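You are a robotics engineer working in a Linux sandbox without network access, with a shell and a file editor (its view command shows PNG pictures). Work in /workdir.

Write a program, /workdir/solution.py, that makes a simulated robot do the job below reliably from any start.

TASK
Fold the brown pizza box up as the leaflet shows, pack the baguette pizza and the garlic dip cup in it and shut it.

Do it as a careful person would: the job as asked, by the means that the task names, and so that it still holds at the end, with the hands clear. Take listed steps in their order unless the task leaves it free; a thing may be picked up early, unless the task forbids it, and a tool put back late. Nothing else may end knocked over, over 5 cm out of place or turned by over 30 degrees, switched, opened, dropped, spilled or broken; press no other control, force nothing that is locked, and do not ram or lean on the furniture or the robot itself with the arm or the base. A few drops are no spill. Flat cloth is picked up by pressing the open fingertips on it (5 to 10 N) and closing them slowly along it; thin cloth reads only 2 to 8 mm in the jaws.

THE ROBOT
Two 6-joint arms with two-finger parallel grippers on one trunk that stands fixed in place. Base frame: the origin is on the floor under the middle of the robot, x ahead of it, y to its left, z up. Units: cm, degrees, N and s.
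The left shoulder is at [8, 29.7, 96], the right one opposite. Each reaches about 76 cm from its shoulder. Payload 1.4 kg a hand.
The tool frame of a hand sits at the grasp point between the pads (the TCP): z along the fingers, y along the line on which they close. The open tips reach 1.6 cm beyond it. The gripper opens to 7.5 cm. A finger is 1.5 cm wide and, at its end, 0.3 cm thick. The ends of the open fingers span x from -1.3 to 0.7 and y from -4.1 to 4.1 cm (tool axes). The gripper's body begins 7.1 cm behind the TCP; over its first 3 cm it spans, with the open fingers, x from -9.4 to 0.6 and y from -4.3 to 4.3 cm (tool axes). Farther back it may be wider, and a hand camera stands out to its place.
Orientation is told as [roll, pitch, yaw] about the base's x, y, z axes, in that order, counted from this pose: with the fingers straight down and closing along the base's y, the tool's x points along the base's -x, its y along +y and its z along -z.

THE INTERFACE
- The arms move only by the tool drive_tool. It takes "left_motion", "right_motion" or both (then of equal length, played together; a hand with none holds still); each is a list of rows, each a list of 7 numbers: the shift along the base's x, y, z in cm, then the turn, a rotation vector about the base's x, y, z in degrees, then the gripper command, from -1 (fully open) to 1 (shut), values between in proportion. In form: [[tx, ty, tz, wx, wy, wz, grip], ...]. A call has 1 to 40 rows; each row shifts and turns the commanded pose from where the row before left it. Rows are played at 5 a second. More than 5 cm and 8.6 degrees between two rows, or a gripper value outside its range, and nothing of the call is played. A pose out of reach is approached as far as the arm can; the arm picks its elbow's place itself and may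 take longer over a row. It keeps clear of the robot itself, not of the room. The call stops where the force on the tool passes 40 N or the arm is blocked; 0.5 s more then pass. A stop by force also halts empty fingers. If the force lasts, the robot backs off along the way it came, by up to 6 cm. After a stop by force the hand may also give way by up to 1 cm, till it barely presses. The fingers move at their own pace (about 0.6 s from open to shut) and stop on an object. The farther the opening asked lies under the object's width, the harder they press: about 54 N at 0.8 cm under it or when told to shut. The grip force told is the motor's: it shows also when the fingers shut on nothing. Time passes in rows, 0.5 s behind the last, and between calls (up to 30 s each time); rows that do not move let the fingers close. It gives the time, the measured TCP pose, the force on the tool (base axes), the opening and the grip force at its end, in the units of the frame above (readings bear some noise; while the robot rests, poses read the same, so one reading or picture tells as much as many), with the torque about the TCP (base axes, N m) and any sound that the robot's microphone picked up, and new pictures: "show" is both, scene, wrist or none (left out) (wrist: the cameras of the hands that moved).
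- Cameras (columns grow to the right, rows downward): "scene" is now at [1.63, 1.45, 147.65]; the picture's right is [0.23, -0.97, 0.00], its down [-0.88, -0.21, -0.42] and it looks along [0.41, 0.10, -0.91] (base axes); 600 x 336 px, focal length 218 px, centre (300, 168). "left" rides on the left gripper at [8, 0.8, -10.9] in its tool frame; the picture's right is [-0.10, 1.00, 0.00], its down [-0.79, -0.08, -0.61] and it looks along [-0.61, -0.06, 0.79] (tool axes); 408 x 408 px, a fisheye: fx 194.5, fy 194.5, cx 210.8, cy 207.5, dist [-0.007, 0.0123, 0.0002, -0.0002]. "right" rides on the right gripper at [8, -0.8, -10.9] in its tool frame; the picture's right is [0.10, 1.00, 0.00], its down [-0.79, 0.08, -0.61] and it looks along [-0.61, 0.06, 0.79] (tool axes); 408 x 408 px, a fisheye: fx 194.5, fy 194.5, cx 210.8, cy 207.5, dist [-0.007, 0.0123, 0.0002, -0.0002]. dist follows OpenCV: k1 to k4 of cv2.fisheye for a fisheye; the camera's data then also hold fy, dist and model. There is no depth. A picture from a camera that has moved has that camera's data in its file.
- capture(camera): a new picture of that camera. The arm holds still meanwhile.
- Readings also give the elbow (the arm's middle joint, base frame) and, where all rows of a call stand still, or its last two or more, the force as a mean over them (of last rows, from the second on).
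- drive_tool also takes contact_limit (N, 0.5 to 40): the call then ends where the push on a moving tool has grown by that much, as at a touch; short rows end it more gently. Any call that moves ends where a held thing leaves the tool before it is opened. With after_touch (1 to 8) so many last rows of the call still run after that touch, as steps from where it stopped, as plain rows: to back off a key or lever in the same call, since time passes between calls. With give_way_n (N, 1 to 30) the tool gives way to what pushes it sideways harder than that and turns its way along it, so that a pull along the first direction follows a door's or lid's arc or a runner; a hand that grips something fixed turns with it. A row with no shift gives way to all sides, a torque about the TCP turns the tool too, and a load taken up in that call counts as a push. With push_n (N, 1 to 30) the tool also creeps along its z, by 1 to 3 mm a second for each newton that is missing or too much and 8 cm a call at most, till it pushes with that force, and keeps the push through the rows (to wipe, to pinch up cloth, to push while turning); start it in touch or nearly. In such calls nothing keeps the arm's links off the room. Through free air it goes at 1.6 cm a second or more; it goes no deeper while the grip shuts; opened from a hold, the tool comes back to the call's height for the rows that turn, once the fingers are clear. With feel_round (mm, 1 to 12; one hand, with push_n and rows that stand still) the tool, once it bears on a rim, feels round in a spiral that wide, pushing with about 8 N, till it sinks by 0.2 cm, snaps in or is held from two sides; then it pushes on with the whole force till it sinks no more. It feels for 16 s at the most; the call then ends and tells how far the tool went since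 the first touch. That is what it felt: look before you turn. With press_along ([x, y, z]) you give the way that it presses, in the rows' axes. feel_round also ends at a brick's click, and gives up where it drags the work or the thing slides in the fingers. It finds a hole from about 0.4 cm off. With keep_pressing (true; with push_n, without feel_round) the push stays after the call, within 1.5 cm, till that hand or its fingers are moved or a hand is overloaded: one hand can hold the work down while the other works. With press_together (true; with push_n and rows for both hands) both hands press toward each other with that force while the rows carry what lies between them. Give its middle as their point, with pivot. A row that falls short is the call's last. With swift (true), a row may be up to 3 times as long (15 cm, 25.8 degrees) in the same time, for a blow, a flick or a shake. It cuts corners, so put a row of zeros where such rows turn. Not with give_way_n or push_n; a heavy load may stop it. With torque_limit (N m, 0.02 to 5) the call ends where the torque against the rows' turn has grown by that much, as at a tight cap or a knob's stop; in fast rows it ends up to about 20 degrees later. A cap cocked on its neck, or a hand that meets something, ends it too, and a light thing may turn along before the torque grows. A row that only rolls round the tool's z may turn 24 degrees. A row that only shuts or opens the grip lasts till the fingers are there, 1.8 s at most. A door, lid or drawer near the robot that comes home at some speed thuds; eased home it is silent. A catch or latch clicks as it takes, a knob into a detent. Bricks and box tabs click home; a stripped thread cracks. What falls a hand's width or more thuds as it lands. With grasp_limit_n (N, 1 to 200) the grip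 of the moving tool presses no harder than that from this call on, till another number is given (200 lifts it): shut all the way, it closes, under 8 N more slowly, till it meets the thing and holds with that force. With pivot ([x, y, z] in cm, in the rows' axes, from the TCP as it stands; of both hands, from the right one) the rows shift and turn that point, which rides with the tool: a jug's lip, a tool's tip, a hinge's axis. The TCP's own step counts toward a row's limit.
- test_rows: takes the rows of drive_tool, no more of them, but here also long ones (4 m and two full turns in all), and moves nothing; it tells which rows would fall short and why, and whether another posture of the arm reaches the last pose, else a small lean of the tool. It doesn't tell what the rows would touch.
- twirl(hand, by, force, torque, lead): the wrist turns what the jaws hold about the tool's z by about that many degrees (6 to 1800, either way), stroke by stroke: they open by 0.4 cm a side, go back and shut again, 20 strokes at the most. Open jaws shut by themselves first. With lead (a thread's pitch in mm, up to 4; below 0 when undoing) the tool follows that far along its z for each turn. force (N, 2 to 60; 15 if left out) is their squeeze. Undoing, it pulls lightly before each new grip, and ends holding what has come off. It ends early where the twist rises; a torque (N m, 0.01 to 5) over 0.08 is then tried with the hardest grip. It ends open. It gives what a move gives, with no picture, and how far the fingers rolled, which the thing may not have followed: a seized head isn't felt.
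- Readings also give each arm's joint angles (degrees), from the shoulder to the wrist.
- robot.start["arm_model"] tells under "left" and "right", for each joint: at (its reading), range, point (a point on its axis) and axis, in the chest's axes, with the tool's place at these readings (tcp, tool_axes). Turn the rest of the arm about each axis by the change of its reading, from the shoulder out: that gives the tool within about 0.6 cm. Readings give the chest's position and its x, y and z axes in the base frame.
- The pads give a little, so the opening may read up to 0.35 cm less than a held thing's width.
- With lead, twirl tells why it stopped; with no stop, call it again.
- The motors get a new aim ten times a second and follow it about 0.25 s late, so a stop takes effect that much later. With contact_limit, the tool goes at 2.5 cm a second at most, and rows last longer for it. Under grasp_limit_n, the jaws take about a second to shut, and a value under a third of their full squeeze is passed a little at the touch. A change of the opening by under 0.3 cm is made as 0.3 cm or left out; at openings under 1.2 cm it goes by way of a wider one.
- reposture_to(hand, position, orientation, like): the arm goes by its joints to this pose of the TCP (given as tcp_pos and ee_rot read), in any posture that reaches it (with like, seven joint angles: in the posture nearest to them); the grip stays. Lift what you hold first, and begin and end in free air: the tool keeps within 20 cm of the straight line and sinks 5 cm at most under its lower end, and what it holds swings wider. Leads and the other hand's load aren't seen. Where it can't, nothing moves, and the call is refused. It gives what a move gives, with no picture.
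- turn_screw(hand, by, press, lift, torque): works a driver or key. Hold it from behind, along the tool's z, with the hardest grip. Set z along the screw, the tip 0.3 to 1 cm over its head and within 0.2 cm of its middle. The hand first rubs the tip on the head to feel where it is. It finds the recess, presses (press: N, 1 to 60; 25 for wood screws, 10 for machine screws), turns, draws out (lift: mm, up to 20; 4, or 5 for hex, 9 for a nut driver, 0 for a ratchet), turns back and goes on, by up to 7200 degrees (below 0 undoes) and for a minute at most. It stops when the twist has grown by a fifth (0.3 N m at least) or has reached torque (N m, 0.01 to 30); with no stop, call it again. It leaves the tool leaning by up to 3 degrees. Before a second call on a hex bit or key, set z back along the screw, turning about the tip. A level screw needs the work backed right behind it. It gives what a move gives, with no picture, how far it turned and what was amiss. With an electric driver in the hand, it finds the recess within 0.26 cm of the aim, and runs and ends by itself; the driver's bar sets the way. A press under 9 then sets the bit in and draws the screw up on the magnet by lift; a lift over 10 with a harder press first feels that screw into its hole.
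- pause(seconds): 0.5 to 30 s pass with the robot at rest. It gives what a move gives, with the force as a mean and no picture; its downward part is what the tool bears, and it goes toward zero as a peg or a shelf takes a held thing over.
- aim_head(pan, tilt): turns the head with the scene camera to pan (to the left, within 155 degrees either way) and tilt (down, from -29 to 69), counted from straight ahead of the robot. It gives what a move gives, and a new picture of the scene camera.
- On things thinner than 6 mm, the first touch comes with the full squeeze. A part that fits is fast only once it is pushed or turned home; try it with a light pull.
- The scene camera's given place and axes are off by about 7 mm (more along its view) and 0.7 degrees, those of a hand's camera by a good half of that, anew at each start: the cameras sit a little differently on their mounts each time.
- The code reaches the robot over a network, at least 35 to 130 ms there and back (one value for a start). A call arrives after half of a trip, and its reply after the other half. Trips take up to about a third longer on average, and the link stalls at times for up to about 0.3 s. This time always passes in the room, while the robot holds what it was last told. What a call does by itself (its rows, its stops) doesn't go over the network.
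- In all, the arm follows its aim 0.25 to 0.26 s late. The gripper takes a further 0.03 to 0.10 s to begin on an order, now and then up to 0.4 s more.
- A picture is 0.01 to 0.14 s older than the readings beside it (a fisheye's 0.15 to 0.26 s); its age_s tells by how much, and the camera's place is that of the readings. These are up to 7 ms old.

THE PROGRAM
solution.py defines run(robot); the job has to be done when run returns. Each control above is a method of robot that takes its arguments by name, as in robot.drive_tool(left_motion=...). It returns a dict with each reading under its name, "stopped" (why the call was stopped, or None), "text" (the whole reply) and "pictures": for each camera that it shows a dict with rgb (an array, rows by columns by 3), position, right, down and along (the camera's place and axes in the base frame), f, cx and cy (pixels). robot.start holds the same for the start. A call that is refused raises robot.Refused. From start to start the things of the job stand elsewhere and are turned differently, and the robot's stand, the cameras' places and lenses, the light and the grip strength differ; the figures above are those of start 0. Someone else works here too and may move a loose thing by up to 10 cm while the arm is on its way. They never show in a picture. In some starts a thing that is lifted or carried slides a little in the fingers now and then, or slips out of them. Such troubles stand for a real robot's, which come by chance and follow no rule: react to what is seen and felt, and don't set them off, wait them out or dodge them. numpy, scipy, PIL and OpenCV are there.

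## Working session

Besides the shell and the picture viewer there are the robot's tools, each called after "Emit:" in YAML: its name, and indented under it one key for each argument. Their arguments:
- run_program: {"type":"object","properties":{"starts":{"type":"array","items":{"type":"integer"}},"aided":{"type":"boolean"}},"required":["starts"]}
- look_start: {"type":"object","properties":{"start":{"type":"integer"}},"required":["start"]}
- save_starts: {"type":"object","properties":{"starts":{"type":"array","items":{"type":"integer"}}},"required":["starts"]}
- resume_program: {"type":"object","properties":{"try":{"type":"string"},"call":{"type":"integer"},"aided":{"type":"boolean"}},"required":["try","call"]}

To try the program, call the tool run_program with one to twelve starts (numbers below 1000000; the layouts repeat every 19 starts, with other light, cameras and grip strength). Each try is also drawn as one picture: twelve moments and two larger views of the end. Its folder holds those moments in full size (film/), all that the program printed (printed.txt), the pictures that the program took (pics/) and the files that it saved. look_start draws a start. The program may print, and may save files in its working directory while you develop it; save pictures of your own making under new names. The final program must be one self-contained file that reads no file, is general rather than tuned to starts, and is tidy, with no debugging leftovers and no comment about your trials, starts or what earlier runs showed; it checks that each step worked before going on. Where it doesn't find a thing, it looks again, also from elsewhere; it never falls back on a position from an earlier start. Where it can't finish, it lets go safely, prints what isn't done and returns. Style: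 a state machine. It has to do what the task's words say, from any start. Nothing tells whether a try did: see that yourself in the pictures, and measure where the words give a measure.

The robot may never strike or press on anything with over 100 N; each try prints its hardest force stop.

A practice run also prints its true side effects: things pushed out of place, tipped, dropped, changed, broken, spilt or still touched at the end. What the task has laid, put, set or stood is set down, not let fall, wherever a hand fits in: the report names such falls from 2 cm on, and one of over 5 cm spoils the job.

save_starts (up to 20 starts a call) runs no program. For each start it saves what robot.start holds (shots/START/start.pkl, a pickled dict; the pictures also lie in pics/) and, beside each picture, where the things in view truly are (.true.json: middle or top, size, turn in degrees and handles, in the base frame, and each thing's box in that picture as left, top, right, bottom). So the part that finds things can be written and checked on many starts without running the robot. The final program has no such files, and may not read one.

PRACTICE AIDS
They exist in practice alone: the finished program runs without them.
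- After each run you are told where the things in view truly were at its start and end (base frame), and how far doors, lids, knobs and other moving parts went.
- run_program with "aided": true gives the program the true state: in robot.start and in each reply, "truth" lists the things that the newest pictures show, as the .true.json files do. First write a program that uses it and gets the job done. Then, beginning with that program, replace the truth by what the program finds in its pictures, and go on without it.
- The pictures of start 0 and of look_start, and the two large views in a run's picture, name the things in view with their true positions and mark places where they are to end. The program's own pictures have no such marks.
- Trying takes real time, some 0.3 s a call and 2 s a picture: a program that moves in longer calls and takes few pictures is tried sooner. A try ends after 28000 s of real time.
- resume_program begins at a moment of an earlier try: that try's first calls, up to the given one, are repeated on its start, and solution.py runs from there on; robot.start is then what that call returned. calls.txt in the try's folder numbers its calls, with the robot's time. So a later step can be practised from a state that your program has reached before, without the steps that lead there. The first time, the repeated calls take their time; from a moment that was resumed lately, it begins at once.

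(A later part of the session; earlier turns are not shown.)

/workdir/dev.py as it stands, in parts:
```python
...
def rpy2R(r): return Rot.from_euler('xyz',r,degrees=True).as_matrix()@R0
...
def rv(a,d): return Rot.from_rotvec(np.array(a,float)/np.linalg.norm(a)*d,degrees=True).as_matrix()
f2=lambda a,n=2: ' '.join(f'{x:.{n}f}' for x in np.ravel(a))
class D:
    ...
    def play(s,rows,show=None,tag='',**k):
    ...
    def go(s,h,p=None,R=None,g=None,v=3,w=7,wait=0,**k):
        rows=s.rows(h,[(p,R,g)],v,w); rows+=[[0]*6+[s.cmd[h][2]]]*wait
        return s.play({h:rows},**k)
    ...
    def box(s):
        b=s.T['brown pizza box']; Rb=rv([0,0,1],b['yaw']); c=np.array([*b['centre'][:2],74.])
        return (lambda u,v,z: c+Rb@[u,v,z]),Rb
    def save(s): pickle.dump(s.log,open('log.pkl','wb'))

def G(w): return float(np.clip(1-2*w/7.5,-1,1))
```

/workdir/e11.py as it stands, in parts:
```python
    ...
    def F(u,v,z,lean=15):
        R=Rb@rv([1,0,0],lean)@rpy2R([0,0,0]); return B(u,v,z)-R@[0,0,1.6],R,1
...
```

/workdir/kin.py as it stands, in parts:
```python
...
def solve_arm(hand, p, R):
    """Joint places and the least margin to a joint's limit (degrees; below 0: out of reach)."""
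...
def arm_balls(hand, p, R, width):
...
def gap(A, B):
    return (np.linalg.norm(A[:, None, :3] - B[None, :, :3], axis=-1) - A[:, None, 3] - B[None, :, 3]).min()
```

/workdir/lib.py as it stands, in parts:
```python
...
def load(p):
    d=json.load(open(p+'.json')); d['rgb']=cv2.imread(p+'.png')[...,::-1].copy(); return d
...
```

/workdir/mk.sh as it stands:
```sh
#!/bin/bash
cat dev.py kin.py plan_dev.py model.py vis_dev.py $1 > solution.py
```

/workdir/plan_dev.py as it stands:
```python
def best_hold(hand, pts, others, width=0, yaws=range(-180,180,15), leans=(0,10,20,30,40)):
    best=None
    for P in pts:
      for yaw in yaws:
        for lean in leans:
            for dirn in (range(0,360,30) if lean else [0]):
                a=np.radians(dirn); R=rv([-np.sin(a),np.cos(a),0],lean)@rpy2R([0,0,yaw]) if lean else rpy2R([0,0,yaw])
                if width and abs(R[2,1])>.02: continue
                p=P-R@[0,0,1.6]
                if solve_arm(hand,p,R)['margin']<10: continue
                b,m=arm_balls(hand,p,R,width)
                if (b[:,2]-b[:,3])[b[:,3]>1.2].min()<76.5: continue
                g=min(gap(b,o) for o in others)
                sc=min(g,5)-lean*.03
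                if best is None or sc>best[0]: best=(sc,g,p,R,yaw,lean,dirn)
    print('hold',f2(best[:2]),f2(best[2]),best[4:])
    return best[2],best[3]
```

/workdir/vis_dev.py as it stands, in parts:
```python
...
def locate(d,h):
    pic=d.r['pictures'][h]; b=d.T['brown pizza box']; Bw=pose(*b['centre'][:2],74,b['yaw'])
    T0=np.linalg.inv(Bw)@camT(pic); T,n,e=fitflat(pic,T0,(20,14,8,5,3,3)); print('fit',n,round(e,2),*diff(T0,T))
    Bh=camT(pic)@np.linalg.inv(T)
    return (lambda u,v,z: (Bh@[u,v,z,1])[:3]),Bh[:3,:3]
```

Emit:
resume_program:
  try: "015_start9"
  call: 36
  aided: true

```text
start 9: the program ran to its end; ended at 147 s after 25 calls; force stops 0; side effects: pizza box is still touched; picture: runs/017_start9/film.png
truly, at the start (base frame, cm): brown pizza box middle [43.5, 11.6, 74.1], turned -3.0 degrees; baguette pizza middle [38.4, -13.2, 75.3], turned -17.0 degrees; brown pizza box inside top [43.5, 11.7, 74.3], turned -3.0 degrees; garlic dip cup middle [60.5, -10.7, 75.4], turned 27.0 degrees; brown pizza box left front ear middle [31.8, 0.2, 74.1], turned to -0.0 degrees (shut 90.0, open 0.0); brown pizza box inner wall middle [42.8, -5.1, 74.1], turned to 0.0 degrees (shut 90.0, open 0.0); brown pizza box wall top middle [42.9, -2.6, 74.1], turned to 0.0 degrees (shut 90.0, open 0.0); brown pizza box left side middle [32.3, 12.1, 74.1], turned to 0.0 degrees (shut 90.0, open 0.0); brown pizza box front wall middle [43.0, -0.1, 74.1], turned to -0.0 degrees (shut 90.0, open 0.0); brown pizza box left back ear middle [32.9, 23.7, 74.1], turned to 0.0 degrees (shut 90.0, open 0.0); brown pizza box back wall middle [44.1, 23.3, 74.1], turned to -0.0 degrees (shut 90.0, open 0.0); brown pizza box left lid wing middle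 [34.4, 35.2, 74.1], turned to 0.0 degrees (shut 90.0, open 0.0); brown pizza box right front ear middle [54.2, -0.9, 74.1], turned to -0.0 degrees (shut 90.0, open 0.0); brown pizza box lid middle [44.6, 34.5, 74.1], turned to 0.0 degrees (shut 90.0, open 0.0); brown pizza box right side middle [54.7, 11.0, 74.1], turned to 0.0 degrees (shut 90.0, open 0.0); brown pizza box right back ear middle [55.3, 22.7, 74.1], turned to 0.0 degrees (shut 90.0, open 0.0)
truly, at the end (base frame, cm): brown pizza box middle [44.0, 9.6, 74.1], turned 0.0 degrees; baguette pizza middle [38.4, -13.3, 75.3], turned -16.0 degrees; brown pizza box inside top [44.0, 9.8, 74.3], turned 0.0 degrees; brown pizza box back wall middle [43.9, 21.4, 74.1], turned to 0.0 degrees (shut 90.0, open 0.0); brown pizza box left front ear middle [32.9, 0.9, 76.8], turned to 103.0 degrees (shut 90.0, open 0.0); brown pizza box right back ear middle [55.1, 21.4, 74.2], turned to 0.3 degrees (shut 90.0, open 0.0); brown pizza box left back ear middle [32.7, 21.2, 74.2], turned to 0.3 degrees (shut 90.0, open 0.0); brown pizza box wall top middle [44.1, -4.6, 74.2], turned to -0.0 degrees (shut 90.0, open 0.0); brown pizza box inner wall middle [44.2, -7.0, 74.2], turned to -0.0 degrees (shut 90.0, open 0.0); brown pizza box front wall middle [44.1, -2.1, 74.2], turned to 0.1 degrees (shut 90.0, open 0.0); brown pizza box right side middle [55.2, 9.7, 74.2], turned to 0.0 degrees (shut 90.0, open 0.0); brown pizza box left side middle [32.8, 9.5, 74.1], turned to -0.0 degrees (shut 90.0, open 0.0); brown pizza box lid middle [43.8, 32.6, 74.2], turned to -0.0 degrees (shut 90.0, open 0.0); brown pizza box right lid wing middle [54.1, 32.9, 74.2], turned to -0.0 degrees (shut 90.0, open 0.0); brown pizza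 box left lid wing middle [33.6, 32.8, 74.2], turned to 0.0 degrees (shut 90.0, open 0.0); brown pizza box right front ear middle [55.3, -2.2, 74.2], turned to 0.0 degrees (shut 90.0, open 0.0)
truly, parts that move: brown pizza box left front ear turns from 90 (shut) to 0 (open) degrees: -0 at the start, -0 to 170.9 on the way, 103 at the end; brown pizza box inner wall turns from 90 (shut) to 0 (open) degrees: 0 at the start, 0 to 0 on the way, -0 at the end; brown pizza box wall top turns from 90 (shut) to 0 (open) degrees: 0 at the start, 0 to 0 on the way, -0 at the end; brown pizza box left side turns from 90 (shut) to 0 (open) degrees: 0 at the start, 0 to 0 on the way, -0 at the end; brown pizza box front wall turns from 90 (shut) to 0 (open) degrees: -0 at the start, -0 to 0.1 on the way, 0.1 at the end; brown pizza box left back ear turns from 90 (shut) to 0 (open) degrees: 0 at the start, 0 to 0.3 on the way, 0.3 at the end; brown pizza box back wall turns from 90 (shut) to 0 (open) degrees: -0 at the start, -0 to 0.3 on the way, 0 at the end; brown pizza box left lid wing turns from 90 (shut) to 0 (open) degrees: 0 at the start, 0 to 0 on the way, 0 at the end
#1  l e 0.1 -0.1 0.2 a 0 -0 1 F -2 0 0 w 7.50 g 0 | left front ear 55 box 43.7 9.8 0
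fit 127 0.23 [0.95 0.17 0.4 ] [2.4 5.5 1.1]
#2  l e 0.3 -0.0 0.3 a -0 -0 1 F -0 2 0 w 7.50 g 0
#3  l e 0.1 0.1 3.2 a -0 1 1 F -5 3 20 w 7.50 g 0
#4  r e 0.0 -0.2 -0.1 a -0 -0 -0 F -1 -0 -1 w 0.00 g 41 | left front ear 55 box 43.8 9.8 1
fit 150 0.18 [ 0.59  1.91 -0.26] [-2.4  0.9 -2.4]
#5  r e 0.3 0.1 0.0 a -0 -0 -0 F 0 0 0 w 0.00 g 41 | left front ear 55 box 43.8 9.8 1
#6  r e -0.0 -0.2 0.1 a 0 -0 -0 F -1 -0 0 w 0.00 g 41
#7 AT -8 2.2 0 r e -0.0 -0.2 0.1 a 0 -0 -0 F 0 -1 1 w 0.00 g 41 | left front ear 83 box 43.8 9.8 1
#8 FREE r e 0.1 -0.0 -0.2 a -0 -0 -0 F 2 2 -1 w 0.00 g 41 | left front ear 55 box 43.8 9.8 1
#9  r e 0.1 -0.3 0.1 a 0 -0 -0 F 0 -1 0 w 0.00 g 41
#11 AT -8 2.2 15 r e 0.1 -0.2 0.1 a 0 -0 -0 F -1 -1 0 w 0.00 g 41 | left front ear 84 box 43.9 9.7 1
#12 FREE r e 0.0 -0.1 -0.1 a -0 -0 -0 F 2 1 -1 w 0.00 g 41 | left front ear 55 box 43.9 9.7 1
#13  r e 0.1 -0.5 0.2 a -0 -0 -0 F 0 -2 -0 w 0.00 g 41
#14 AT -6.8 2 0 r e 0.1 -0.5 0.2 a -0 -0 -0 F 0 -2 1 w 0.00 g 41 | left front ear 102 box 43.9 9.7 1
#15 FREE r e 0.0 -0.1 -0.1 a -0 0 -0 F 1 0 -0 w 0.00 g 41 | left front ear 55 box 43.9 9.7 1
#16  r e 0.0 -0.5 0.4 a -1 -0 -0 F 2 -1 0 w 0.00 g 41
#17 AT -6.3 0.8 0 r e 0.0 -0.5 0.4 a -1 -0 -0 F 1 -2 1 w 0.00 g 40 | left front ear 124 box 43.9 9.7 1
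#18 FREE r e 0.0 -0.2 -0.2 a -0 -0 -0 F 1 1 0 w 0.00 g 41 | left front ear 65 box 44.0 9.7 1
#19  r e 0.2 0.0 0.6 a 0 -0 -0 F 0 -1 1 w 0.00 g 41
#20 AT -6.3 -0.5 0 r e 0.2 0.0 0.6 a 0 -0 -0 F -0 -1 3 w 0.00 g 41 | left front ear 166 box 44.0 9.7 1
#21 FREE r e -0.1 -0.1 -0.3 a -0 -0 -0 F 2 1 -2 w 0.00 g 40 | left front ear 89 box 44.0 9.7 1
#22  r e 0.2 0.1 0.6 a 1 -0 -0 F 1 -1 2 w 0.00 g 41
#24 AT -6.3 -0.5 15 r e 0.2 0.1 0.5 a 1 -0 -0 F -1 -0 2 w 0.00 g 41 | left front ear 171 box 44.0 9.6 0
#25 FREE r e -0.2 -0.3 -0.1 a -0 0 -0 F 1 1 -0 w 0.00 g 40 | left front ear 103 box 44.0 9.6 0
```

```bash
cd /workdir
cat > e10.py <<'EOF'
def run(robot):
    d=D(robot); B,Rb=d.box(); h='left'
    d.go('right',[25,-25,95],rpy2R([0,0,0]),1)
    def P(u,z,t,w,V=0,s=-1,g=None):
        R=Rb@rv([0,1,0],-s*t)@rpy2R([0,0,-90]); k=np.sign((Rb.T@R)[0,1])
        return B(s*u,V,z)-R@[0,-s*k*w/2,1.6],R,G(w) if g is None else g
    d.go(h,*P(8.3,3,0,5.8),wait=3,show='wrist')
    for lim,z in ((14,-4.6),(22,-4.6)):
        B,Rb=locate(d,h)
        d.go(h,*P(7.8,1.5,-3.5,6.2),wait=3,show='wrist')
        B,Rb=locate(d,h)
        d.go(h,*P(7.8,z,-3.5,6.2),v=.5)
        d.go(h,*P(8.0,z,-2.5,5.2))
        d.go(h,*P(8.3,z,-2.5,4.8,g=1),wait=4,show='wrist',grasp_limit_n=lim)
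        for t in (4,8,12,18,28,38):
            w=d.r['left_gripper_width']
            if w<3: break
            d.go(h,*P(13.35-w-.4,z,t,w,g=1),v=2,w=4,show='wrist',tag=f'T {t}')
        d.go(h,None,g=-1,show='wrist',tag='FREE',grasp_limit_n=200)
        d.go(h,*P(8.3,5,0,5.8),wait=3,show='wrist')
        if d.T['left side']['now']>5: break
    d.save()
EOF
./mk.sh e10.py
```

```text
(no output)
```

Emit:
run_program:
  starts: [9]
  aided: true

```text
start 9: the program ran to its end; ended at 32 s after 19 calls; force stops 3, the hardest at 47 N; side effects: none; picture: runs/018_start9/film.png
truly, at the start (base frame, cm): brown pizza box middle [43.5, 11.6, 74.1], turned -3.0 degrees; baguette pizza middle [38.4, -13.2, 75.3], turned -17.0 degrees; brown pizza box inside top [43.5, 11.7, 74.3], turned -3.0 degrees; garlic dip cup middle [60.5, -10.7, 75.4], turned 27.0 degrees; brown pizza box left front ear middle [31.8, 0.2, 74.1], turned to -0.0 degrees (shut 90.0, open 0.0); brown pizza box inner wall middle [42.8, -5.1, 74.1], turned to 0.0 degrees (shut 90.0, open 0.0); brown pizza box wall top middle [42.9, -2.6, 74.1], turned to 0.0 degrees (shut 90.0, open 0.0); brown pizza box left side middle [32.3, 12.1, 74.1], turned to 0.0 degrees (shut 90.0, open 0.0); brown pizza box front wall middle [43.0, -0.1, 74.1], turned to -0.0 degrees (shut 90.0, open 0.0); brown pizza box left back ear middle [32.9, 23.7, 74.1], turned to 0.0 degrees (shut 90.0, open 0.0); brown pizza box back wall middle [44.1, 23.3, 74.1], turned to -0.0 degrees (shut 90.0, open 0.0); brown pizza box left lid wing middle [34.4, 35.2, 74.1], turned to 0.0 degrees (shut 90.0, open 0.0); brown pizza box right front ear middle [54.2, -0.9, 74.1], turned to -0.0 degrees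 (shut 90.0, open 0.0); brown pizza box lid middle [44.6, 34.5, 74.1], turned to 0.0 degrees (shut 90.0, open 0.0); brown pizza box right side middle [54.7, 11.0, 74.1], turned to 0.0 degrees (shut 90.0, open 0.0); brown pizza box right back ear middle [55.3, 22.7, 74.1], turned to 0.0 degrees (shut 90.0, open 0.0)
truly, at the end (base frame, cm): brown pizza box middle [43.5, 11.5, 74.1], turned -3.0 degrees; baguette pizza middle [38.4, -13.2, 75.3], turned -17.0 degrees; brown pizza box inside top [43.6, 11.6, 74.3], turned -3.0 degrees; garlic dip cup middle [60.5, -10.7, 75.4], turned 27.0 degrees; brown pizza box left side middle [32.3, 12.0, 74.2], turned to 0.0 degrees (shut 90.0, open 0.0); brown pizza box left back ear middle [32.9, 23.6, 74.2], turned to 0.2 degrees (shut 90.0, open 0.0); brown pizza box left front ear middle [31.8, 0.0, 74.2], turned to 0.1 degrees (shut 90.0, open 0.0); brown pizza box back wall middle [44.1, 23.2, 74.2], turned to 0.0 degrees (shut 90.0, open 0.0); brown pizza box front wall middle [43.0, -0.3, 74.2], turned to 0.1 degrees (shut 90.0, open 0.0); brown pizza box wall top middle [42.9, -2.8, 74.2], turned to 0.0 degrees (shut 90.0, open 0.0); brown pizza box inner wall middle [42.8, -5.2, 74.2], turned to -0.0 degrees (shut 90.0, open 0.0); brown pizza box right side middle [54.7, 10.9, 74.2], turned to 0.0 degrees (shut 90.0, open 0.0); brown pizza box left lid wing middle [34.3, 35.1, 74.2], turned to 0.0 degrees (shut 90.0, open 0.0); brown pizza box right back ear middle [55.2, 22.6, 74.2], turned to 0.0 degrees (shut 90.0, open 0.0); brown pizza box lid middle [44.6, 34.4, 74.2], turned to -0.0 degrees (shut 90.0, open 0.0); brown pizza box right front ear middle [54.2, -1.0, 74.2], turned to 0.0 degrees (shut 90.0, open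 0.0)
truly, parts that move: brown pizza box left front ear turns from 90 (shut) to 0 (open) degrees: -0 at the start, -0 to 0.1 on the way, 0.1 at the end; brown pizza box inner wall turns from 90 (shut) to 0 (open) degrees: 0 at the start, 0 to 0 on the way, -0 at the end; brown pizza box wall top turns from 90 (shut) to 0 (open) degrees: 0 at the start, 0 to 0 on the way, 0 at the end; brown pizza box left side turns from 90 (shut) to 0 (open) degrees: 0 at the start, 0 to 12.7 on the way, 0 at the end; brown pizza box front wall turns from 90 (shut) to 0 (open) degrees: -0 at the start, -0 to 0.1 on the way, 0.1 at the end; brown pizza box left back ear turns from 90 (shut) to 0 (open) degrees: 0 at the start, 0 to 0.2 on the way, 0.2 at the end; brown pizza box back wall turns from 90 (shut) to 0 (open) degrees: -0 at the start, -0 to -0 on the way, 0 at the end; brown pizza box left lid wing turns from 90 (shut) to 0 (open) degrees: 0 at the start, 0 to 0 on the way, 0 at the end
#1  r e -0.1 0.1 0.1 a -0 -0 0 F 1 1 -1 w 0.00 g 39
#2  l e 0.1 -0.0 0.2 a -0 -0 0 F 1 0 1 w 5.81 g 0 |  box 43.5 11.6 -3
fit 108 0.22 [1.47 0.27 1.21] [4.3 4.2 1.8]
#3  l e -0.1 0.1 0.0 a 0 0 0 F 1 0 0 w 6.20 g 0 |  box 43.5 11.6 -3
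fit 88 0.21 [0.82 0.88 0.43] [3.8 2.8 1.7]
#4  l e -0.5 0.9 4.3 a 4 1 0 F -5 0 34 w 6.20 g 0
#5  l e -0.4 0.8 4.4 a 5 -0 1 F -8 0 32 w 5.15 g 0
#6  l e -0.3 0.7 4.4 a 5 -0 1 F -7 -0 32 w 4.97 g 14 |  box 43.3 11.5 -3
#7 T 4 l e -0.5 0.8 4.3 a 5 -1 0 F -7 -2 25 w 4.95 g 13 | left side 7 box 43.3 11.5 -3
#8 T 8 l e -0.4 0.9 4.2 a 5 -0 -0 F -5 -0 24 w 4.93 g 11 | left side 13 box 43.3 11.5 -3
#9 T 12 l e 0.3 0.8 4.0 a 4 -1 1 F -0 1 21 w 3.30 g 0 |  box 43.3 11.5 -3
#10 T 18 l e 1.5 0.5 3.9 a 3 -4 0 F 0 1 19 w 1.61 g 0 |  box 43.2 11.5 -3
#11 FREE l e -0.9 0.8 4.7 a 4 2 1 F -2 -1 23 w 7.41 g 0 |  box 43.1 11.5 -3
#12  l e -0.1 -0.0 0.3 a 0 0 -0 F 0 -1 -1 w 5.81 g 0 |  box 43.1 11.4 -3
fit 126 0.16 [0.8  0.53 0.55] [4.  2.9 2.5]
#13  l e -0.0 -0.1 0.4 a -0 0 0 F 0 0 0 w 6.20 g 0 |  box 43.1 11.4 -3
fit 94 0.13 [1.13 0.68 0.87] [4.1 3.7 2.3]
#14  l e -0.3 0.4 5.5 a 3 2 0 F -0 1 0 w 6.20 g 0 | stopped in row 13 (left hand): the force on the tool passed its limit at 41 N (the readings are from after the stop); the commanded pose is now the me
#15  l e -0.6 0.6 5.5 a 4 1 0 F -0 -0 1 w 5.21 g 0 | stopped in row 2 (left hand): the force on the tool passed its limit at 47 N (the readings are from after the stop); the commanded pose is now the mea
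#16  l e -1.1 1.4 5.4 a 6 1 1 F 0 -1 0 w 4.80 g 0 | stopped in row 3 (left hand): the force on the tool passed its limit at 47 N (the readings are from after the stop); the commanded pose is now the mea |  box 43.0 11.4 -3
#17 T 4 l e 0.1 1.2 4.3 a 5 -1 1 F -6 -0 34 w 2.02 g 0 |  box 43.2 11.4 -3
#18 FREE l e -1.9 1.4 4.5 a 6 4 2 F -11 -1 37 w 7.37 g 0 |  box 43.5 11.5 -3
#19  l e 0.7 -0.6 -0.5 a -1 -1 0 F 0 -1 -0 w 5.76 g 0 |  box 43.5 11.5 -3
```

```bash
cd /workdir
cat > e12.py <<'EOF'
import re
def run(robot):
    d=D(robot); out=[]
    d.go('left',[20,55,100],rpy2R([0,0,0]),1)
    d.go('right',[35,-20,95],rpy2R([0,0,0]),1,wait=2)
    p0,R0_=d.cmd['right'][:2]; first=True
    for lean,az,spin in ((0,0,0),(0,0,90),(30,0,0),(30,45,90),(60,0,0),(60,45,0),(60,45,90),(60,90,0),(80,45,0),(30,-45,0),(30,90,0)):
        R=rv([0,0,1],az)@rv([0,1,0],-lean)@rpy2R([0,0,spin])
        for z in (76,90):
          for y in (-15,-5,5,15):
            p=np.array([44.,y,z])
            if solve_arm('right',p,R)['margin']<3: continue
            rows=[[*(p-p0),*Rot.from_matrix(R@R0_.T).as_rotvec(degrees=True),1]]+[[-1,0,0,0,0,0,1]]*39
            r=robot.test_rows(right_motion=[[float(x) for x in q] for q in rows])
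            t=r['text'] if isinstance(r,dict) else str(r)
            if first: print(r if len(str(r))<1500 else str(r)[:1500]); first=False
            out.append((p,R,t))
    pickle.dump(out,open('probe.pkl','wb'))
EOF
./mk.sh e12.py
```

```text
(no output)
```

Emit:
run_program:
  starts: [9]

```text
start 9: the program ran to its end; ended at 8 s after 73 calls; force stops 0; side effects: none; picture: runs/019_start9/film.png
truly, at the start (base frame, cm): brown pizza box middle [43.5, 11.6, 74.1], turned -3.0 degrees; baguette pizza middle [38.4, -13.2, 75.3], turned -17.0 degrees; brown pizza box inside top [43.5, 11.7, 74.3], turned -3.0 degrees; garlic dip cup middle [60.5, -10.7, 75.4], turned 27.0 degrees; brown pizza box left front ear middle [31.8, 0.2, 74.1], turned to -0.0 degrees (shut 90.0, open 0.0); brown pizza box inner wall middle [42.8, -5.1, 74.1], turned to 0.0 degrees (shut 90.0, open 0.0); brown pizza box wall top middle [42.9, -2.6, 74.1], turned to 0.0 degrees (shut 90.0, open 0.0); brown pizza box left side middle [32.3, 12.1, 74.1], turned to 0.0 degrees (shut 90.0, open 0.0); brown pizza box front wall middle [43.0, -0.1, 74.1], turned to -0.0 degrees (shut 90.0, open 0.0); brown pizza box left back ear middle [32.9, 23.7, 74.1], turned to 0.0 degrees (shut 90.0, open 0.0); brown pizza box back wall middle [44.1, 23.3, 74.1], turned to -0.0 degrees (shut 90.0, open 0.0); brown pizza box left lid wing middle [34.4, 35.2, 74.1], turned to 0.0 degrees (shut 90.0, open 0.0); brown pizza box right front ear middle [54.2, -0.9, 74.1], turned to -0.0 degrees (shut 90.0, open 0.0); brown pizza box lid middle [44.6, 34.5, 74.1], turned to 0.0 degrees (shut 90.0, open 0.0); brown pizza box right side middle [54.7, 11.0, 74.1], turned to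 0.0 degrees (shut 90.0, open 0.0); brown pizza box right back ear middle [55.3, 22.7, 74.1], turned to 0.0 degrees (shut 90.0, open 0.0)
truly, at the end (base frame, cm): brown pizza box middle [43.5, 11.6, 74.1], turned -3.0 degrees; baguette pizza middle [38.4, -13.2, 75.3], turned -17.0 degrees; brown pizza box inside top [43.5, 11.7, 74.3], turned -3.0 degrees; garlic dip cup middle [60.5, -10.7, 75.4], turned 27.0 degrees; brown pizza box inner wall middle [42.8, -5.1, 74.1], turned to 0.0 degrees (shut 90.0, open 0.0); brown pizza box wall top middle [42.9, -2.6, 74.1], turned to 0.0 degrees (shut 90.0, open 0.0); brown pizza box left front ear middle [31.8, 0.2, 74.1], turned to -0.0 degrees (shut 90.0, open 0.0); brown pizza box front wall middle [43.0, -0.1, 74.1], turned to -0.0 degrees (shut 90.0, open 0.0); brown pizza box right front ear middle [54.2, -0.9, 74.1], turned to -0.0 degrees (shut 90.0, open 0.0); brown pizza box left lid wing middle [34.4, 35.2, 74.1], turned to 0.0 degrees (shut 90.0, open 0.0); brown pizza box lid flap middle [45.1, 45.2, 74.1], turned to 0.0 degrees (shut 90.0, open 0.0); brown pizza box left side middle [32.3, 12.1, 74.1], turned to 0.0 degrees (shut 90.0, open 0.0); brown pizza box lid middle [44.6, 34.5, 74.1], turned to 0.0 degrees (shut 90.0, open 0.0); brown pizza box left back ear middle [32.9, 23.7, 74.1], turned to 0.0 degrees (shut 90.0, open 0.0); brown pizza box right side middle [54.7, 11.0, 74.1], turned to 0.0 degrees (shut 90.0, open 0.0)
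truly, parts that move: brown pizza box left front ear turns from 90 (shut) to 0 (open) degrees: -0 at the start, -0 to -0 on the way, -0 at the end; brown pizza box inner wall turns from 90 (shut) to 0 (open) degrees: 0 at the start, 0 to 0 on the way, 0 at the end; brown pizza box wall top turns from 90 (shut) to 0 (open) degrees: 0 at the start, 0 to 0 on the way, 0 at the end; brown pizza box left side turns from 90 (shut) to 0 (open) degrees: 0 at the start, 0 to 0 on the way, 0 at the end; brown pizza box front wall turns from 90 (shut) to 0 (open) degrees: -0 at the start, -0 to -0 on the way, -0 at the end; brown pizza box left back ear turns from 90 (shut) to 0 (open) degrees: 0 at the start, 0 to 0 on the way, 0 at the end; brown pizza box back wall turns from 90 (shut) to 0 (open) degrees: -0 at the start, -0 to -0 on the way, -0 at the end; brown pizza box left lid wing turns from 90 (shut) to 0 (open) degrees: 0 at the start, 0 to 0 on the way, 0 at the end
#1  l e -0.2 0.3 -0.1 a 0 0 -0 F -1 -1 -0 w 0.00 g 39
#2  r e -0.1 -0.1 0.0 a -0 -0 0 F 0 -1 0 w 0.00 g 37
{'stopped': None, 'text': "right hand would fall short: row 29, 30, 31, 32, 33, 34, 35, 36, 37, 38, 39, 40 (row 29: the arm would meet the robot's body; short by 1.1 cm and 0.0 degrees; no clear posture reaches the last pose from here)", 'right hand would fall short': "row 29, 30, 31, 32, 33, 34, 35, 36, 37, 38, 39, 40 (row 29: the arm would meet the robot's body; short by 1.1 cm and 0.0 degrees; no clear posture reaches the last pose from here)", 'pictures': {}}
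```

```bash
cd /workdir && cat > t.py <<'EOF'
exec(open('dev.py').read()+open('kin.py').read())
import re
O=pickle.load(open('runs/019_start9/probe.pkl','rb'))
for p,R,t in O:
    m=re.search(r'\(row (\d+): ([^;]*); short by ([\d.]+) cm',t)
    if not m or 'body' not in m[2]: continue
    n=int(m[1]); q=p-[n-1-float(m[3]),0,0]
    if n==1: continue
    a=solve_arm('right',q,R); b,_=arm_balls('right',q,R,0)
    dd=np.hypot(b[:,0],b[:,1])-b[:,3]; i=dd.argmin()
    dx=b[:,0]-b[:,3]
    print(f2(q,0),'|z',f2(R[:,2],1),'| pole',f2(dd[i],1),f2(b[i],0),'W',f2(a['W'],0),'J',f2(a['J'],0))
EOF
python3 t.py | awk 'NR%2==1' | head -40
```

```text
17 -15 76 |z 0.0 0.0 -1.0 | pole 15.0 9 -15 88 2 W 22 -15 93 J 22 -15 100
21 -15 76 |z 0.0 0.0 -1.0 | pole 17.6 18 -7 84 1 W 21 -11 93 J 21 -11 100
8 -15 90 |z 0.0 0.0 -1.0 | pole 5.3 9 -3 107 4 W 8 -11 107 J 8 -11 114
32 -5 76 |z 0.5 0.0 -0.9 | pole 16.6 18 -5 82 2 W 27 -5 93 J 25 -7 100
7 -5 90 |z 0.5 0.0 -0.9 | pole -1.5 2 -2 106 4 W 2 -5 107 J 2 -4 114
28 -15 76 |z 0.4 0.4 -0.9 | pole 20.6 15 -19 97 4 W 19 -18 90 J 16 -20 97
28 5 76 |z 0.4 0.4 -0.9 | pole 11.9 15 -9 120 5 W 19 2 90 J 18 -1 97
8 -15 90 |z 0.4 0.4 -0.9 | pole 8.1 -5 -11 105 4 W -1 -18 104 J -1 -19 112
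12 5 90 |z 0.4 0.4 -0.9 | pole -2.1 2 -0 111 4 W 3 2 104 J 3 -0 111
30 -15 76 |z 0.9 0.0 -0.5 | pole 17.6 16 -17 118 6 W 18 -15 88 J 15 -19 93
30 5 76 |z 0.9 0.0 -0.5 | pole 10.3 14 -6 118 5 W 18 5 88 J 17 2 95
15 -5 90 |z 0.9 0.0 -0.5 | pole -1.0 2 -2 101 4 W 3 -5 102 J 2 -3 109
16 15 90 |z 0.9 0.0 -0.5 | pole 0.5 5 -2 118 5 W 4 15 102 J 4 16 110
27 5 76 |z 0.6 0.6 -0.5 | pole 12.6 14 -9 92 4 W 18 -4 88 J 15 -9 92
22 -15 90 |z 0.6 0.6 -0.5 | pole 21.4 16 -16 97 1 W 13 -24 102 J 8 -28 106
11 15 90 |z 0.6 0.6 -0.5 | pole -2.1 2 1 107 4 W 3 6 102 J 3 1 107
37 5 76 |z 0.6 0.6 -0.5 | pole 15.2 18 -11 113 6 W 24 -2 84 J 20 -7 88
8 -5 90 |z 0.6 0.6 -0.5 | pole 1.5 -1 -3 94 2 W -5 -12 98 J -4 -14 105
16 15 90 |z 0.6 0.6 -0.5 | pole -1.3 1 2 103 4 W 2 8 98 J 3 2 103
21 -5 76 |z 0.0 0.9 -0.5 | pole 17.8 18 -8 87 1 W 21 -17 88 J 17 -21 93
21 15 76 |z 0.0 0.9 -0.5 | pole 12.4 14 -12 115 6 W 21 3 88 J 18 -3 92
10 -5 90 |z 0.0 0.9 -0.5 | pole 8.7 6 -8 101 1 W 10 -17 102 J 8 -23 106
27 5 90 |z 0.7 0.7 -0.2 | pole 13.1 12 -12 99 4 W 16 -6 97 J 13 -13 99
28 -15 76 |z 0.4 -0.4 -0.9 | pole 17.6 19 -6 82 2 W 25 -12 93 J 25 -12 100
28 5 76 |z 0.4 -0.4 -0.9 | pole 12.9 16 -10 113 6 W 25 8 93 J 26 9 100
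20 -5 76 |z 0.0 0.5 -0.9 | pole 16.0 17 -2 87 1 W 20 -9 93 J 19 -12 99
20 15 76 |z 0.0 0.5 -0.9 | pole 10.6 14 -7 119 5 W 20 11 93 J 19 7 99
```

```bash
cd /workdir && cat > t.py <<'EOF'
exec(open('dev.py').read()+open('kin.py').read())
import re
O=pickle.load(open('runs/019_start9/probe.pkl','rb')); S=[]
for p,R,t in O:
    m=re.search(r'\(row (\d+): ([^;]*); short by ([\d.]+) cm',t)
    if not m or 'body' not in m[2] or int(m[1])==1: continue
    q=p-[int(m[1])-1-float(m[3]),0,0]; b,_=arm_balls('right',q,R,0); b=np.r_[b[:-17],b[-9:]]; S.append((q,R,b))
def dist(b,X,Z):
    a=b[:,0]-X;c=b[:,2]-Z
    return np.where((a>0)&(c>0),np.hypot(a,c),np.maximum(a,c))-b[:,3]
best=min((np.median([abs(dist(b,X,Z).min()) for q,R,b in S]),X,Z) for X in np.arange(12,22,.25) for Z in np.arange(82,96,.25)); print(best)
_,X,Z=best
print(' | '.join(f"{f2(q,0)}: {dist(b,X,Z).min():.1f}" for q,R,b in S))
EOF
python3 t.py
```

```text
(np.float64(0.2844161534162353), np.float64(16.0), np.float64(86.0))
17 -15 76: -0.4 | 17 -5 76: -0.4 | 21 -15 76: 0.3 | 21 -5 76: 0.3 | 8 -15 90: 3.7 | 32 -15 76: 0.1 | 32 -5 76: -0.0 | 32 5 76: -0.0 | 7 -5 90: 3.7 | 11 5 90: 3.7 | 28 -15 76: 0.3 | 28 -5 76: 0.3 | 28 5 76: 0.3 | 28 15 76: 0.3 | 8 -15 90: 3.5 | 12 -5 90: 3.5 | 12 5 90: 3.5 | 9 15 90: 3.5 | 30 -15 76: -2.6 | 30 -5 76: -2.5 | 30 5 76: -2.5 | 30 15 76: -2.6 | 15 -5 90: 0.3 | 13 5 90: 0.3 | 16 15 90: 0.3 | 27 -5 76: -1.9 | 27 5 76: -1.8 | 27 15 76: -1.8 | 22 -15 90: 0.3 | 11 5 90: 0.3 | 11 15 90: 0.3 | 38 -5 76: 0.0 | 37 5 76: -0.2 | 36 15 76: -0.3 | 8 -5 90: 3.3 | 15 5 90: 3.3 | 16 15 90: 3.3 | 21 -15 76: 0.2 | 21 -5 76: 0.2 | 21 5 76: 0.2 | 21 15 76: 0.2 | 13 -15 90: 0.3 | 10 -5 90: 0.3 | 36 15 76: -0.2 | 27 5 90: -0.2 | 27 15 90: -0.2 | 28 -15 76: 0.8 | 28 -5 76: 0.8 | 28 5 76: 0.8 | 20 -15 76: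 -0.1 | 20 -5 76: -0.1 | 20 5 76: -0.1 | 20 15 76: -0.1 | 12 -15 90: 3.7
```

```bash
cd /workdir
cat > e13.py <<'EOF'
def run(robot):
    d=D(robot); F={h:d.box() for h in ('left','right')}
    def P(h,u,z,t,w,g=None,s=-1):
        B,Rb=F[h]; k=1 if h=='left' else -1
        R=Rb@rv([0,1,0],-s*t)@rv([1,0,0],-20*k)@rpy2R([0,0,-90*k]); y=np.sign((Rb.T@R)[0,1])
        return B(s*u,8*k,z)-R@[.4,-s*y*w/2,1.6],R,G(w) if g is None else g
    def both(a,b,v=3,w=7,wait=0,**k):
        return d.play({'left':d.rows('left',[P('left',*a)],v,w)+[[0]*6+[d.cmd['left'][2]]]*wait,'right':d.rows('right',[P('right',*b)],v,w)},**k)
    print(gap(*[arm_balls(h,*P(h,7,0,0,7)[:2],7)[0] for h in F]))
    d.go('left',*P('left',7,4,0,7),wait=3,show='wrist'); F['left']=locate(d,'left')
    d.go('right',*P('right',7,4,0,7),wait=3,show='wrist'); F['right']=locate(d,'right')
    both((7.2,1.5,-3.5,7),(6.8,1.5,-3.5,7.4),wait=3,show='wrist')
    for h in F: F[h]=locate(d,h)
    both((7.2,-2.5,-3.5,7),(6.8,-2.5,-3.5,7.4),v=.5)
    d.go('left',*P('left',7.4,-2.5,-3,5.8,1),wait=4,grasp_limit_n=10)
    w=d.r['left_gripper_width']
    d.go('left',*P('left',13-w,-2.5,3.5,w,1),w=3,show='wrist')
    d.go('right',*P('right',7,-2.5,-3,6.2,1),wait=4,grasp_limit_n=10,show='wrist')
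    for t in (4,9,14,20,26):
        a,b=d.r['left_gripper_width'],d.r['right_gripper_width']
        both((13-a,-2.5,t+4,a,1),(13-b,-2.5,t-3,b,1),w=3,show='wrist',tag=f'T {t}')
    d.play({h:[[0]*6+[-1]] for h in F},grasp_limit_n=200)
    both((7,5,0,7),(7,5,0,7),wait=2,show='wrist')
    d.save()
EOF
./mk.sh e13.py
```

```text
(no output)
```

Emit:
run_program:
  starts: [9]
  aided: true

```text
start 9: the program ran to its end; ended at 25 s after 14 calls; force stops 2, the hardest at 53 N; side effects: none; picture: runs/020_start9/film.png
truly, at the start (base frame, cm): brown pizza box middle [43.5, 11.6, 74.1], turned -3.0 degrees; baguette pizza middle [38.4, -13.2, 75.3], turned -17.0 degrees; brown pizza box inside top [43.5, 11.7, 74.3], turned -3.0 degrees; garlic dip cup middle [60.5, -10.7, 75.4], turned 27.0 degrees; brown pizza box left front ear middle [31.8, 0.2, 74.1], turned to -0.0 degrees (shut 90.0, open 0.0); brown pizza box inner wall middle [42.8, -5.1, 74.1], turned to 0.0 degrees (shut 90.0, open 0.0); brown pizza box wall top middle [42.9, -2.6, 74.1], turned to 0.0 degrees (shut 90.0, open 0.0); brown pizza box left side middle [32.3, 12.1, 74.1], turned to 0.0 degrees (shut 90.0, open 0.0); brown pizza box front wall middle [43.0, -0.1, 74.1], turned to -0.0 degrees (shut 90.0, open 0.0); brown pizza box left back ear middle [32.9, 23.7, 74.1], turned to 0.0 degrees (shut 90.0, open 0.0); brown pizza box back wall middle [44.1, 23.3, 74.1], turned to -0.0 degrees (shut 90.0, open 0.0); brown pizza box left lid wing middle [34.4, 35.2, 74.1], turned to 0.0 degrees (shut 90.0, open 0.0); brown pizza box right front ear middle [54.2, -0.9, 74.1], turned to -0.0 degrees (shut 90.0, open 0.0); brown pizza box lid middle [44.6, 34.5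, 74.1], turned to 0.0 degrees (shut 90.0, open 0.0); brown pizza box right side middle [54.7, 11.0, 74.1], turned to 0.0 degrees (shut 90.0, open 0.0); brown pizza box right back ear middle [55.3, 22.7, 74.1], turned to 0.0 degrees (shut 90.0, open 0.0)
truly, at the end (base frame, cm): brown pizza box middle [43.4, 11.4, 74.2], turned -3.0 degrees; baguette pizza middle [38.4, -13.2, 75.3], turned -17.0 degrees; brown pizza box inside top [43.4, 11.6, 74.3], turned -3.0 degrees; garlic dip cup middle [60.5, -10.7, 75.4], turned 27.0 degrees; brown pizza box left back ear middle [32.8, 23.6, 74.2], turned to 0.7 degrees (shut 90.0, open 0.0); brown pizza box left front ear middle [31.7, 0.1, 74.2], turned to 0.0 degrees (shut 90.0, open 0.0); brown pizza box left side middle [32.2, 12.0, 74.2], turned to 0.1 degrees (shut 90.0, open 0.0); brown pizza box back wall middle [44.0, 23.1, 74.2], turned to 0.0 degrees (shut 90.0, open 0.0); brown pizza box front wall middle [42.9, -0.3, 74.2], turned to 0.0 degrees (shut 90.0, open 0.0); brown pizza box wall top middle [42.7, -2.8, 74.2], turned to -0.0 degrees (shut 90.0, open 0.0); brown pizza box inner wall middle [42.6, -5.2, 74.2], turned to -0.0 degrees (shut 90.0, open 0.0); brown pizza box left lid wing middle [34.3, 35.1, 74.2], turned to 0.0 degrees (shut 90.0, open 0.0); brown pizza box lid middle [44.6, 34.3, 74.2], turned to -0.1 degrees (shut 90.0, open 0.0); brown pizza box right back ear middle [55.2, 22.5, 74.2], turned to 0.0 degrees (shut 90.0, open 0.0); brown pizza box right front ear middle [54.0, -1.1, 74.2], turned to 0.0 degrees (shut 90.0, open 0.0); brown pizza box right side middle [54.6, 10.9, 74.2], turned to 0.0 degrees (shut 90.0, open 0.0)
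truly, parts that move: brown pizza box left front ear turns from 90 (shut) to 0 (open) degrees: -0 at the start, -0 to -0 on the way, 0 at the end; brown pizza box inner wall turns from 90 (shut) to 0 (open) degrees: 0 at the start, 0 to 0 on the way, -0 at the end; brown pizza box wall top turns from 90 (shut) to 0 (open) degrees: 0 at the start, 0 to 0 on the way, -0 at the end; brown pizza box left side turns from 90 (shut) to 0 (open) degrees: 0 at the start, 0 to 8.6 on the way, 0.1 at the end; brown pizza box front wall turns from 90 (shut) to 0 (open) degrees: -0 at the start, -0 to -0 on the way, 0 at the end; brown pizza box left back ear turns from 90 (shut) to 0 (open) degrees: 0 at the start, 0 to 0.7 on the way, 0.7 at the end; brown pizza box back wall turns from 90 (shut) to 0 (open) degrees: -0 at the start, -0 to 0.1 on the way, 0 at the end; brown pizza box left lid wing turns from 90 (shut) to 0 (open) degrees: 0 at the start, 0 to 0 on the way, 0 at the end
2.924555254991528
#1  l e -0.0 0.1 -0.0 a 0 -0 0 F -1 -0 1 w 7.00 g 0 |  box 43.5 11.6 -3
fit 138 0.23 [0.74 0.47 0.58] [2.3 5.2 1.2]
#2  r e 0.1 -0.2 0.2 a -0 -0 -0 F -0 -0 1 w 7.00 g 0 |  box 43.5 11.6 -3
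fit 174 0.22 [ 0.45 -0.38  0.35] [-2.3  2.  -2.6]
#3  l e 0.1 0.2 0.1 a 0 -0 0 F -1 0 2 w 7.00 g 0 r e -0.1 0.0 0.2 a 0 -0 -0 F -0 1 -0 w 7.39 g 0 |  box 43.5 11.6 -3
fit 131 0.2 [0.68 0.71 0.42] [2.  5.5 1.5]
fit 150 0.19 [ 0.39 -0.36  0.25] [-2.2  2.  -2.4]
#4  l e -0.5 0.7 3.5 a 1 2 3 F -0 1 2 w 7.00 g 0 r e -0.4 -0.2 3.5 a 0 1 -0 F 1 0 1 w 7.39 g 0 | stopped in row 8 (left hand): the force on the tool passed its limit at 45 N (the readings are from after the stop); the commanded pose is now the mea
#5  l e -1.0 0.8 3.5 a 1 2 2 F -1 1 1 w 6.60 g 0 | stopped in row 3 (left hand): the force on the tool passed its limit at 53 N (the readings are from after the stop); the commanded pose is now the mea
#6  l e 0.5 0.6 2.6 a 2 0 2 F -4 5 31 w 3.19 g 0 |  box 43.5 11.5 -3
#7  r e -0.1 0.3 3.0 a 0 0 0 F -4 -5 18 w 5.48 g 6 |  box 43.5 11.5 -3
#8 T 4 l e 4.4 0.2 3.1 a 0 -8 2 F 0 6 28 w 0.00 g 5 r e -0.0 0.3 2.9 a 0 -1 -0 F -6 -5 16 w 5.24 g 9 | left side 3 box 43.5 11.5 -3
#9 T 9 l e 4.5 0.2 3.0 a 1 -9 1 F 1 5 26 w 0.00 g 5 r e 0.1 0.3 2.9 a 1 -1 -0 F -4 -4 12 w 5.21 g 8 | left side 9 box 43.5 11.5 -3
#10 T 14 l e 4.4 0.2 2.8 a 1 -8 1 F 2 5 23 w 0.00 g 3 r e 0.7 0.4 2.7 a 1 -1 -1 F -3 -4 11 w 3.37 g 0 |  box 43.5 11.5 -3
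#11 T 20 l e 4.4 0.3 2.7 a 1 -8 1 F 4 5 22 w 0.00 g 1 r e 2.1 0.6 2.7 a 2 -4 -2 F -0 -3 7 w 1.80 g 0 |  box 43.5 11.5 -3
#12 T 26 l e 4.2 0.3 2.5 a 1 -8 1 F 5 4 18 w 0.00 g 0 r e 3.0 0.8 2.6 a 2 -5 -2 F 1 -3 8 w 0.07 g 0 |  box 43.4 11.4 -3
#13  l e 1.3 0.4 3.9 a 2 -1 2 F 2 3 24 w 7.39 g 0 r e 0.1 0.8 3.9 a 2 2 -1 F -1 -3 14 w 7.39 g 0
#14  l e 0.3 -0.3 -0.6 a -0 -0 -0 F 1 -1 -1 w 7.00 g 0 r e 0.2 0.5 0.2 a 1 -0 0 F 0 0 0 w 7.00 g 0 |  box 43.4 11.4 -3
```

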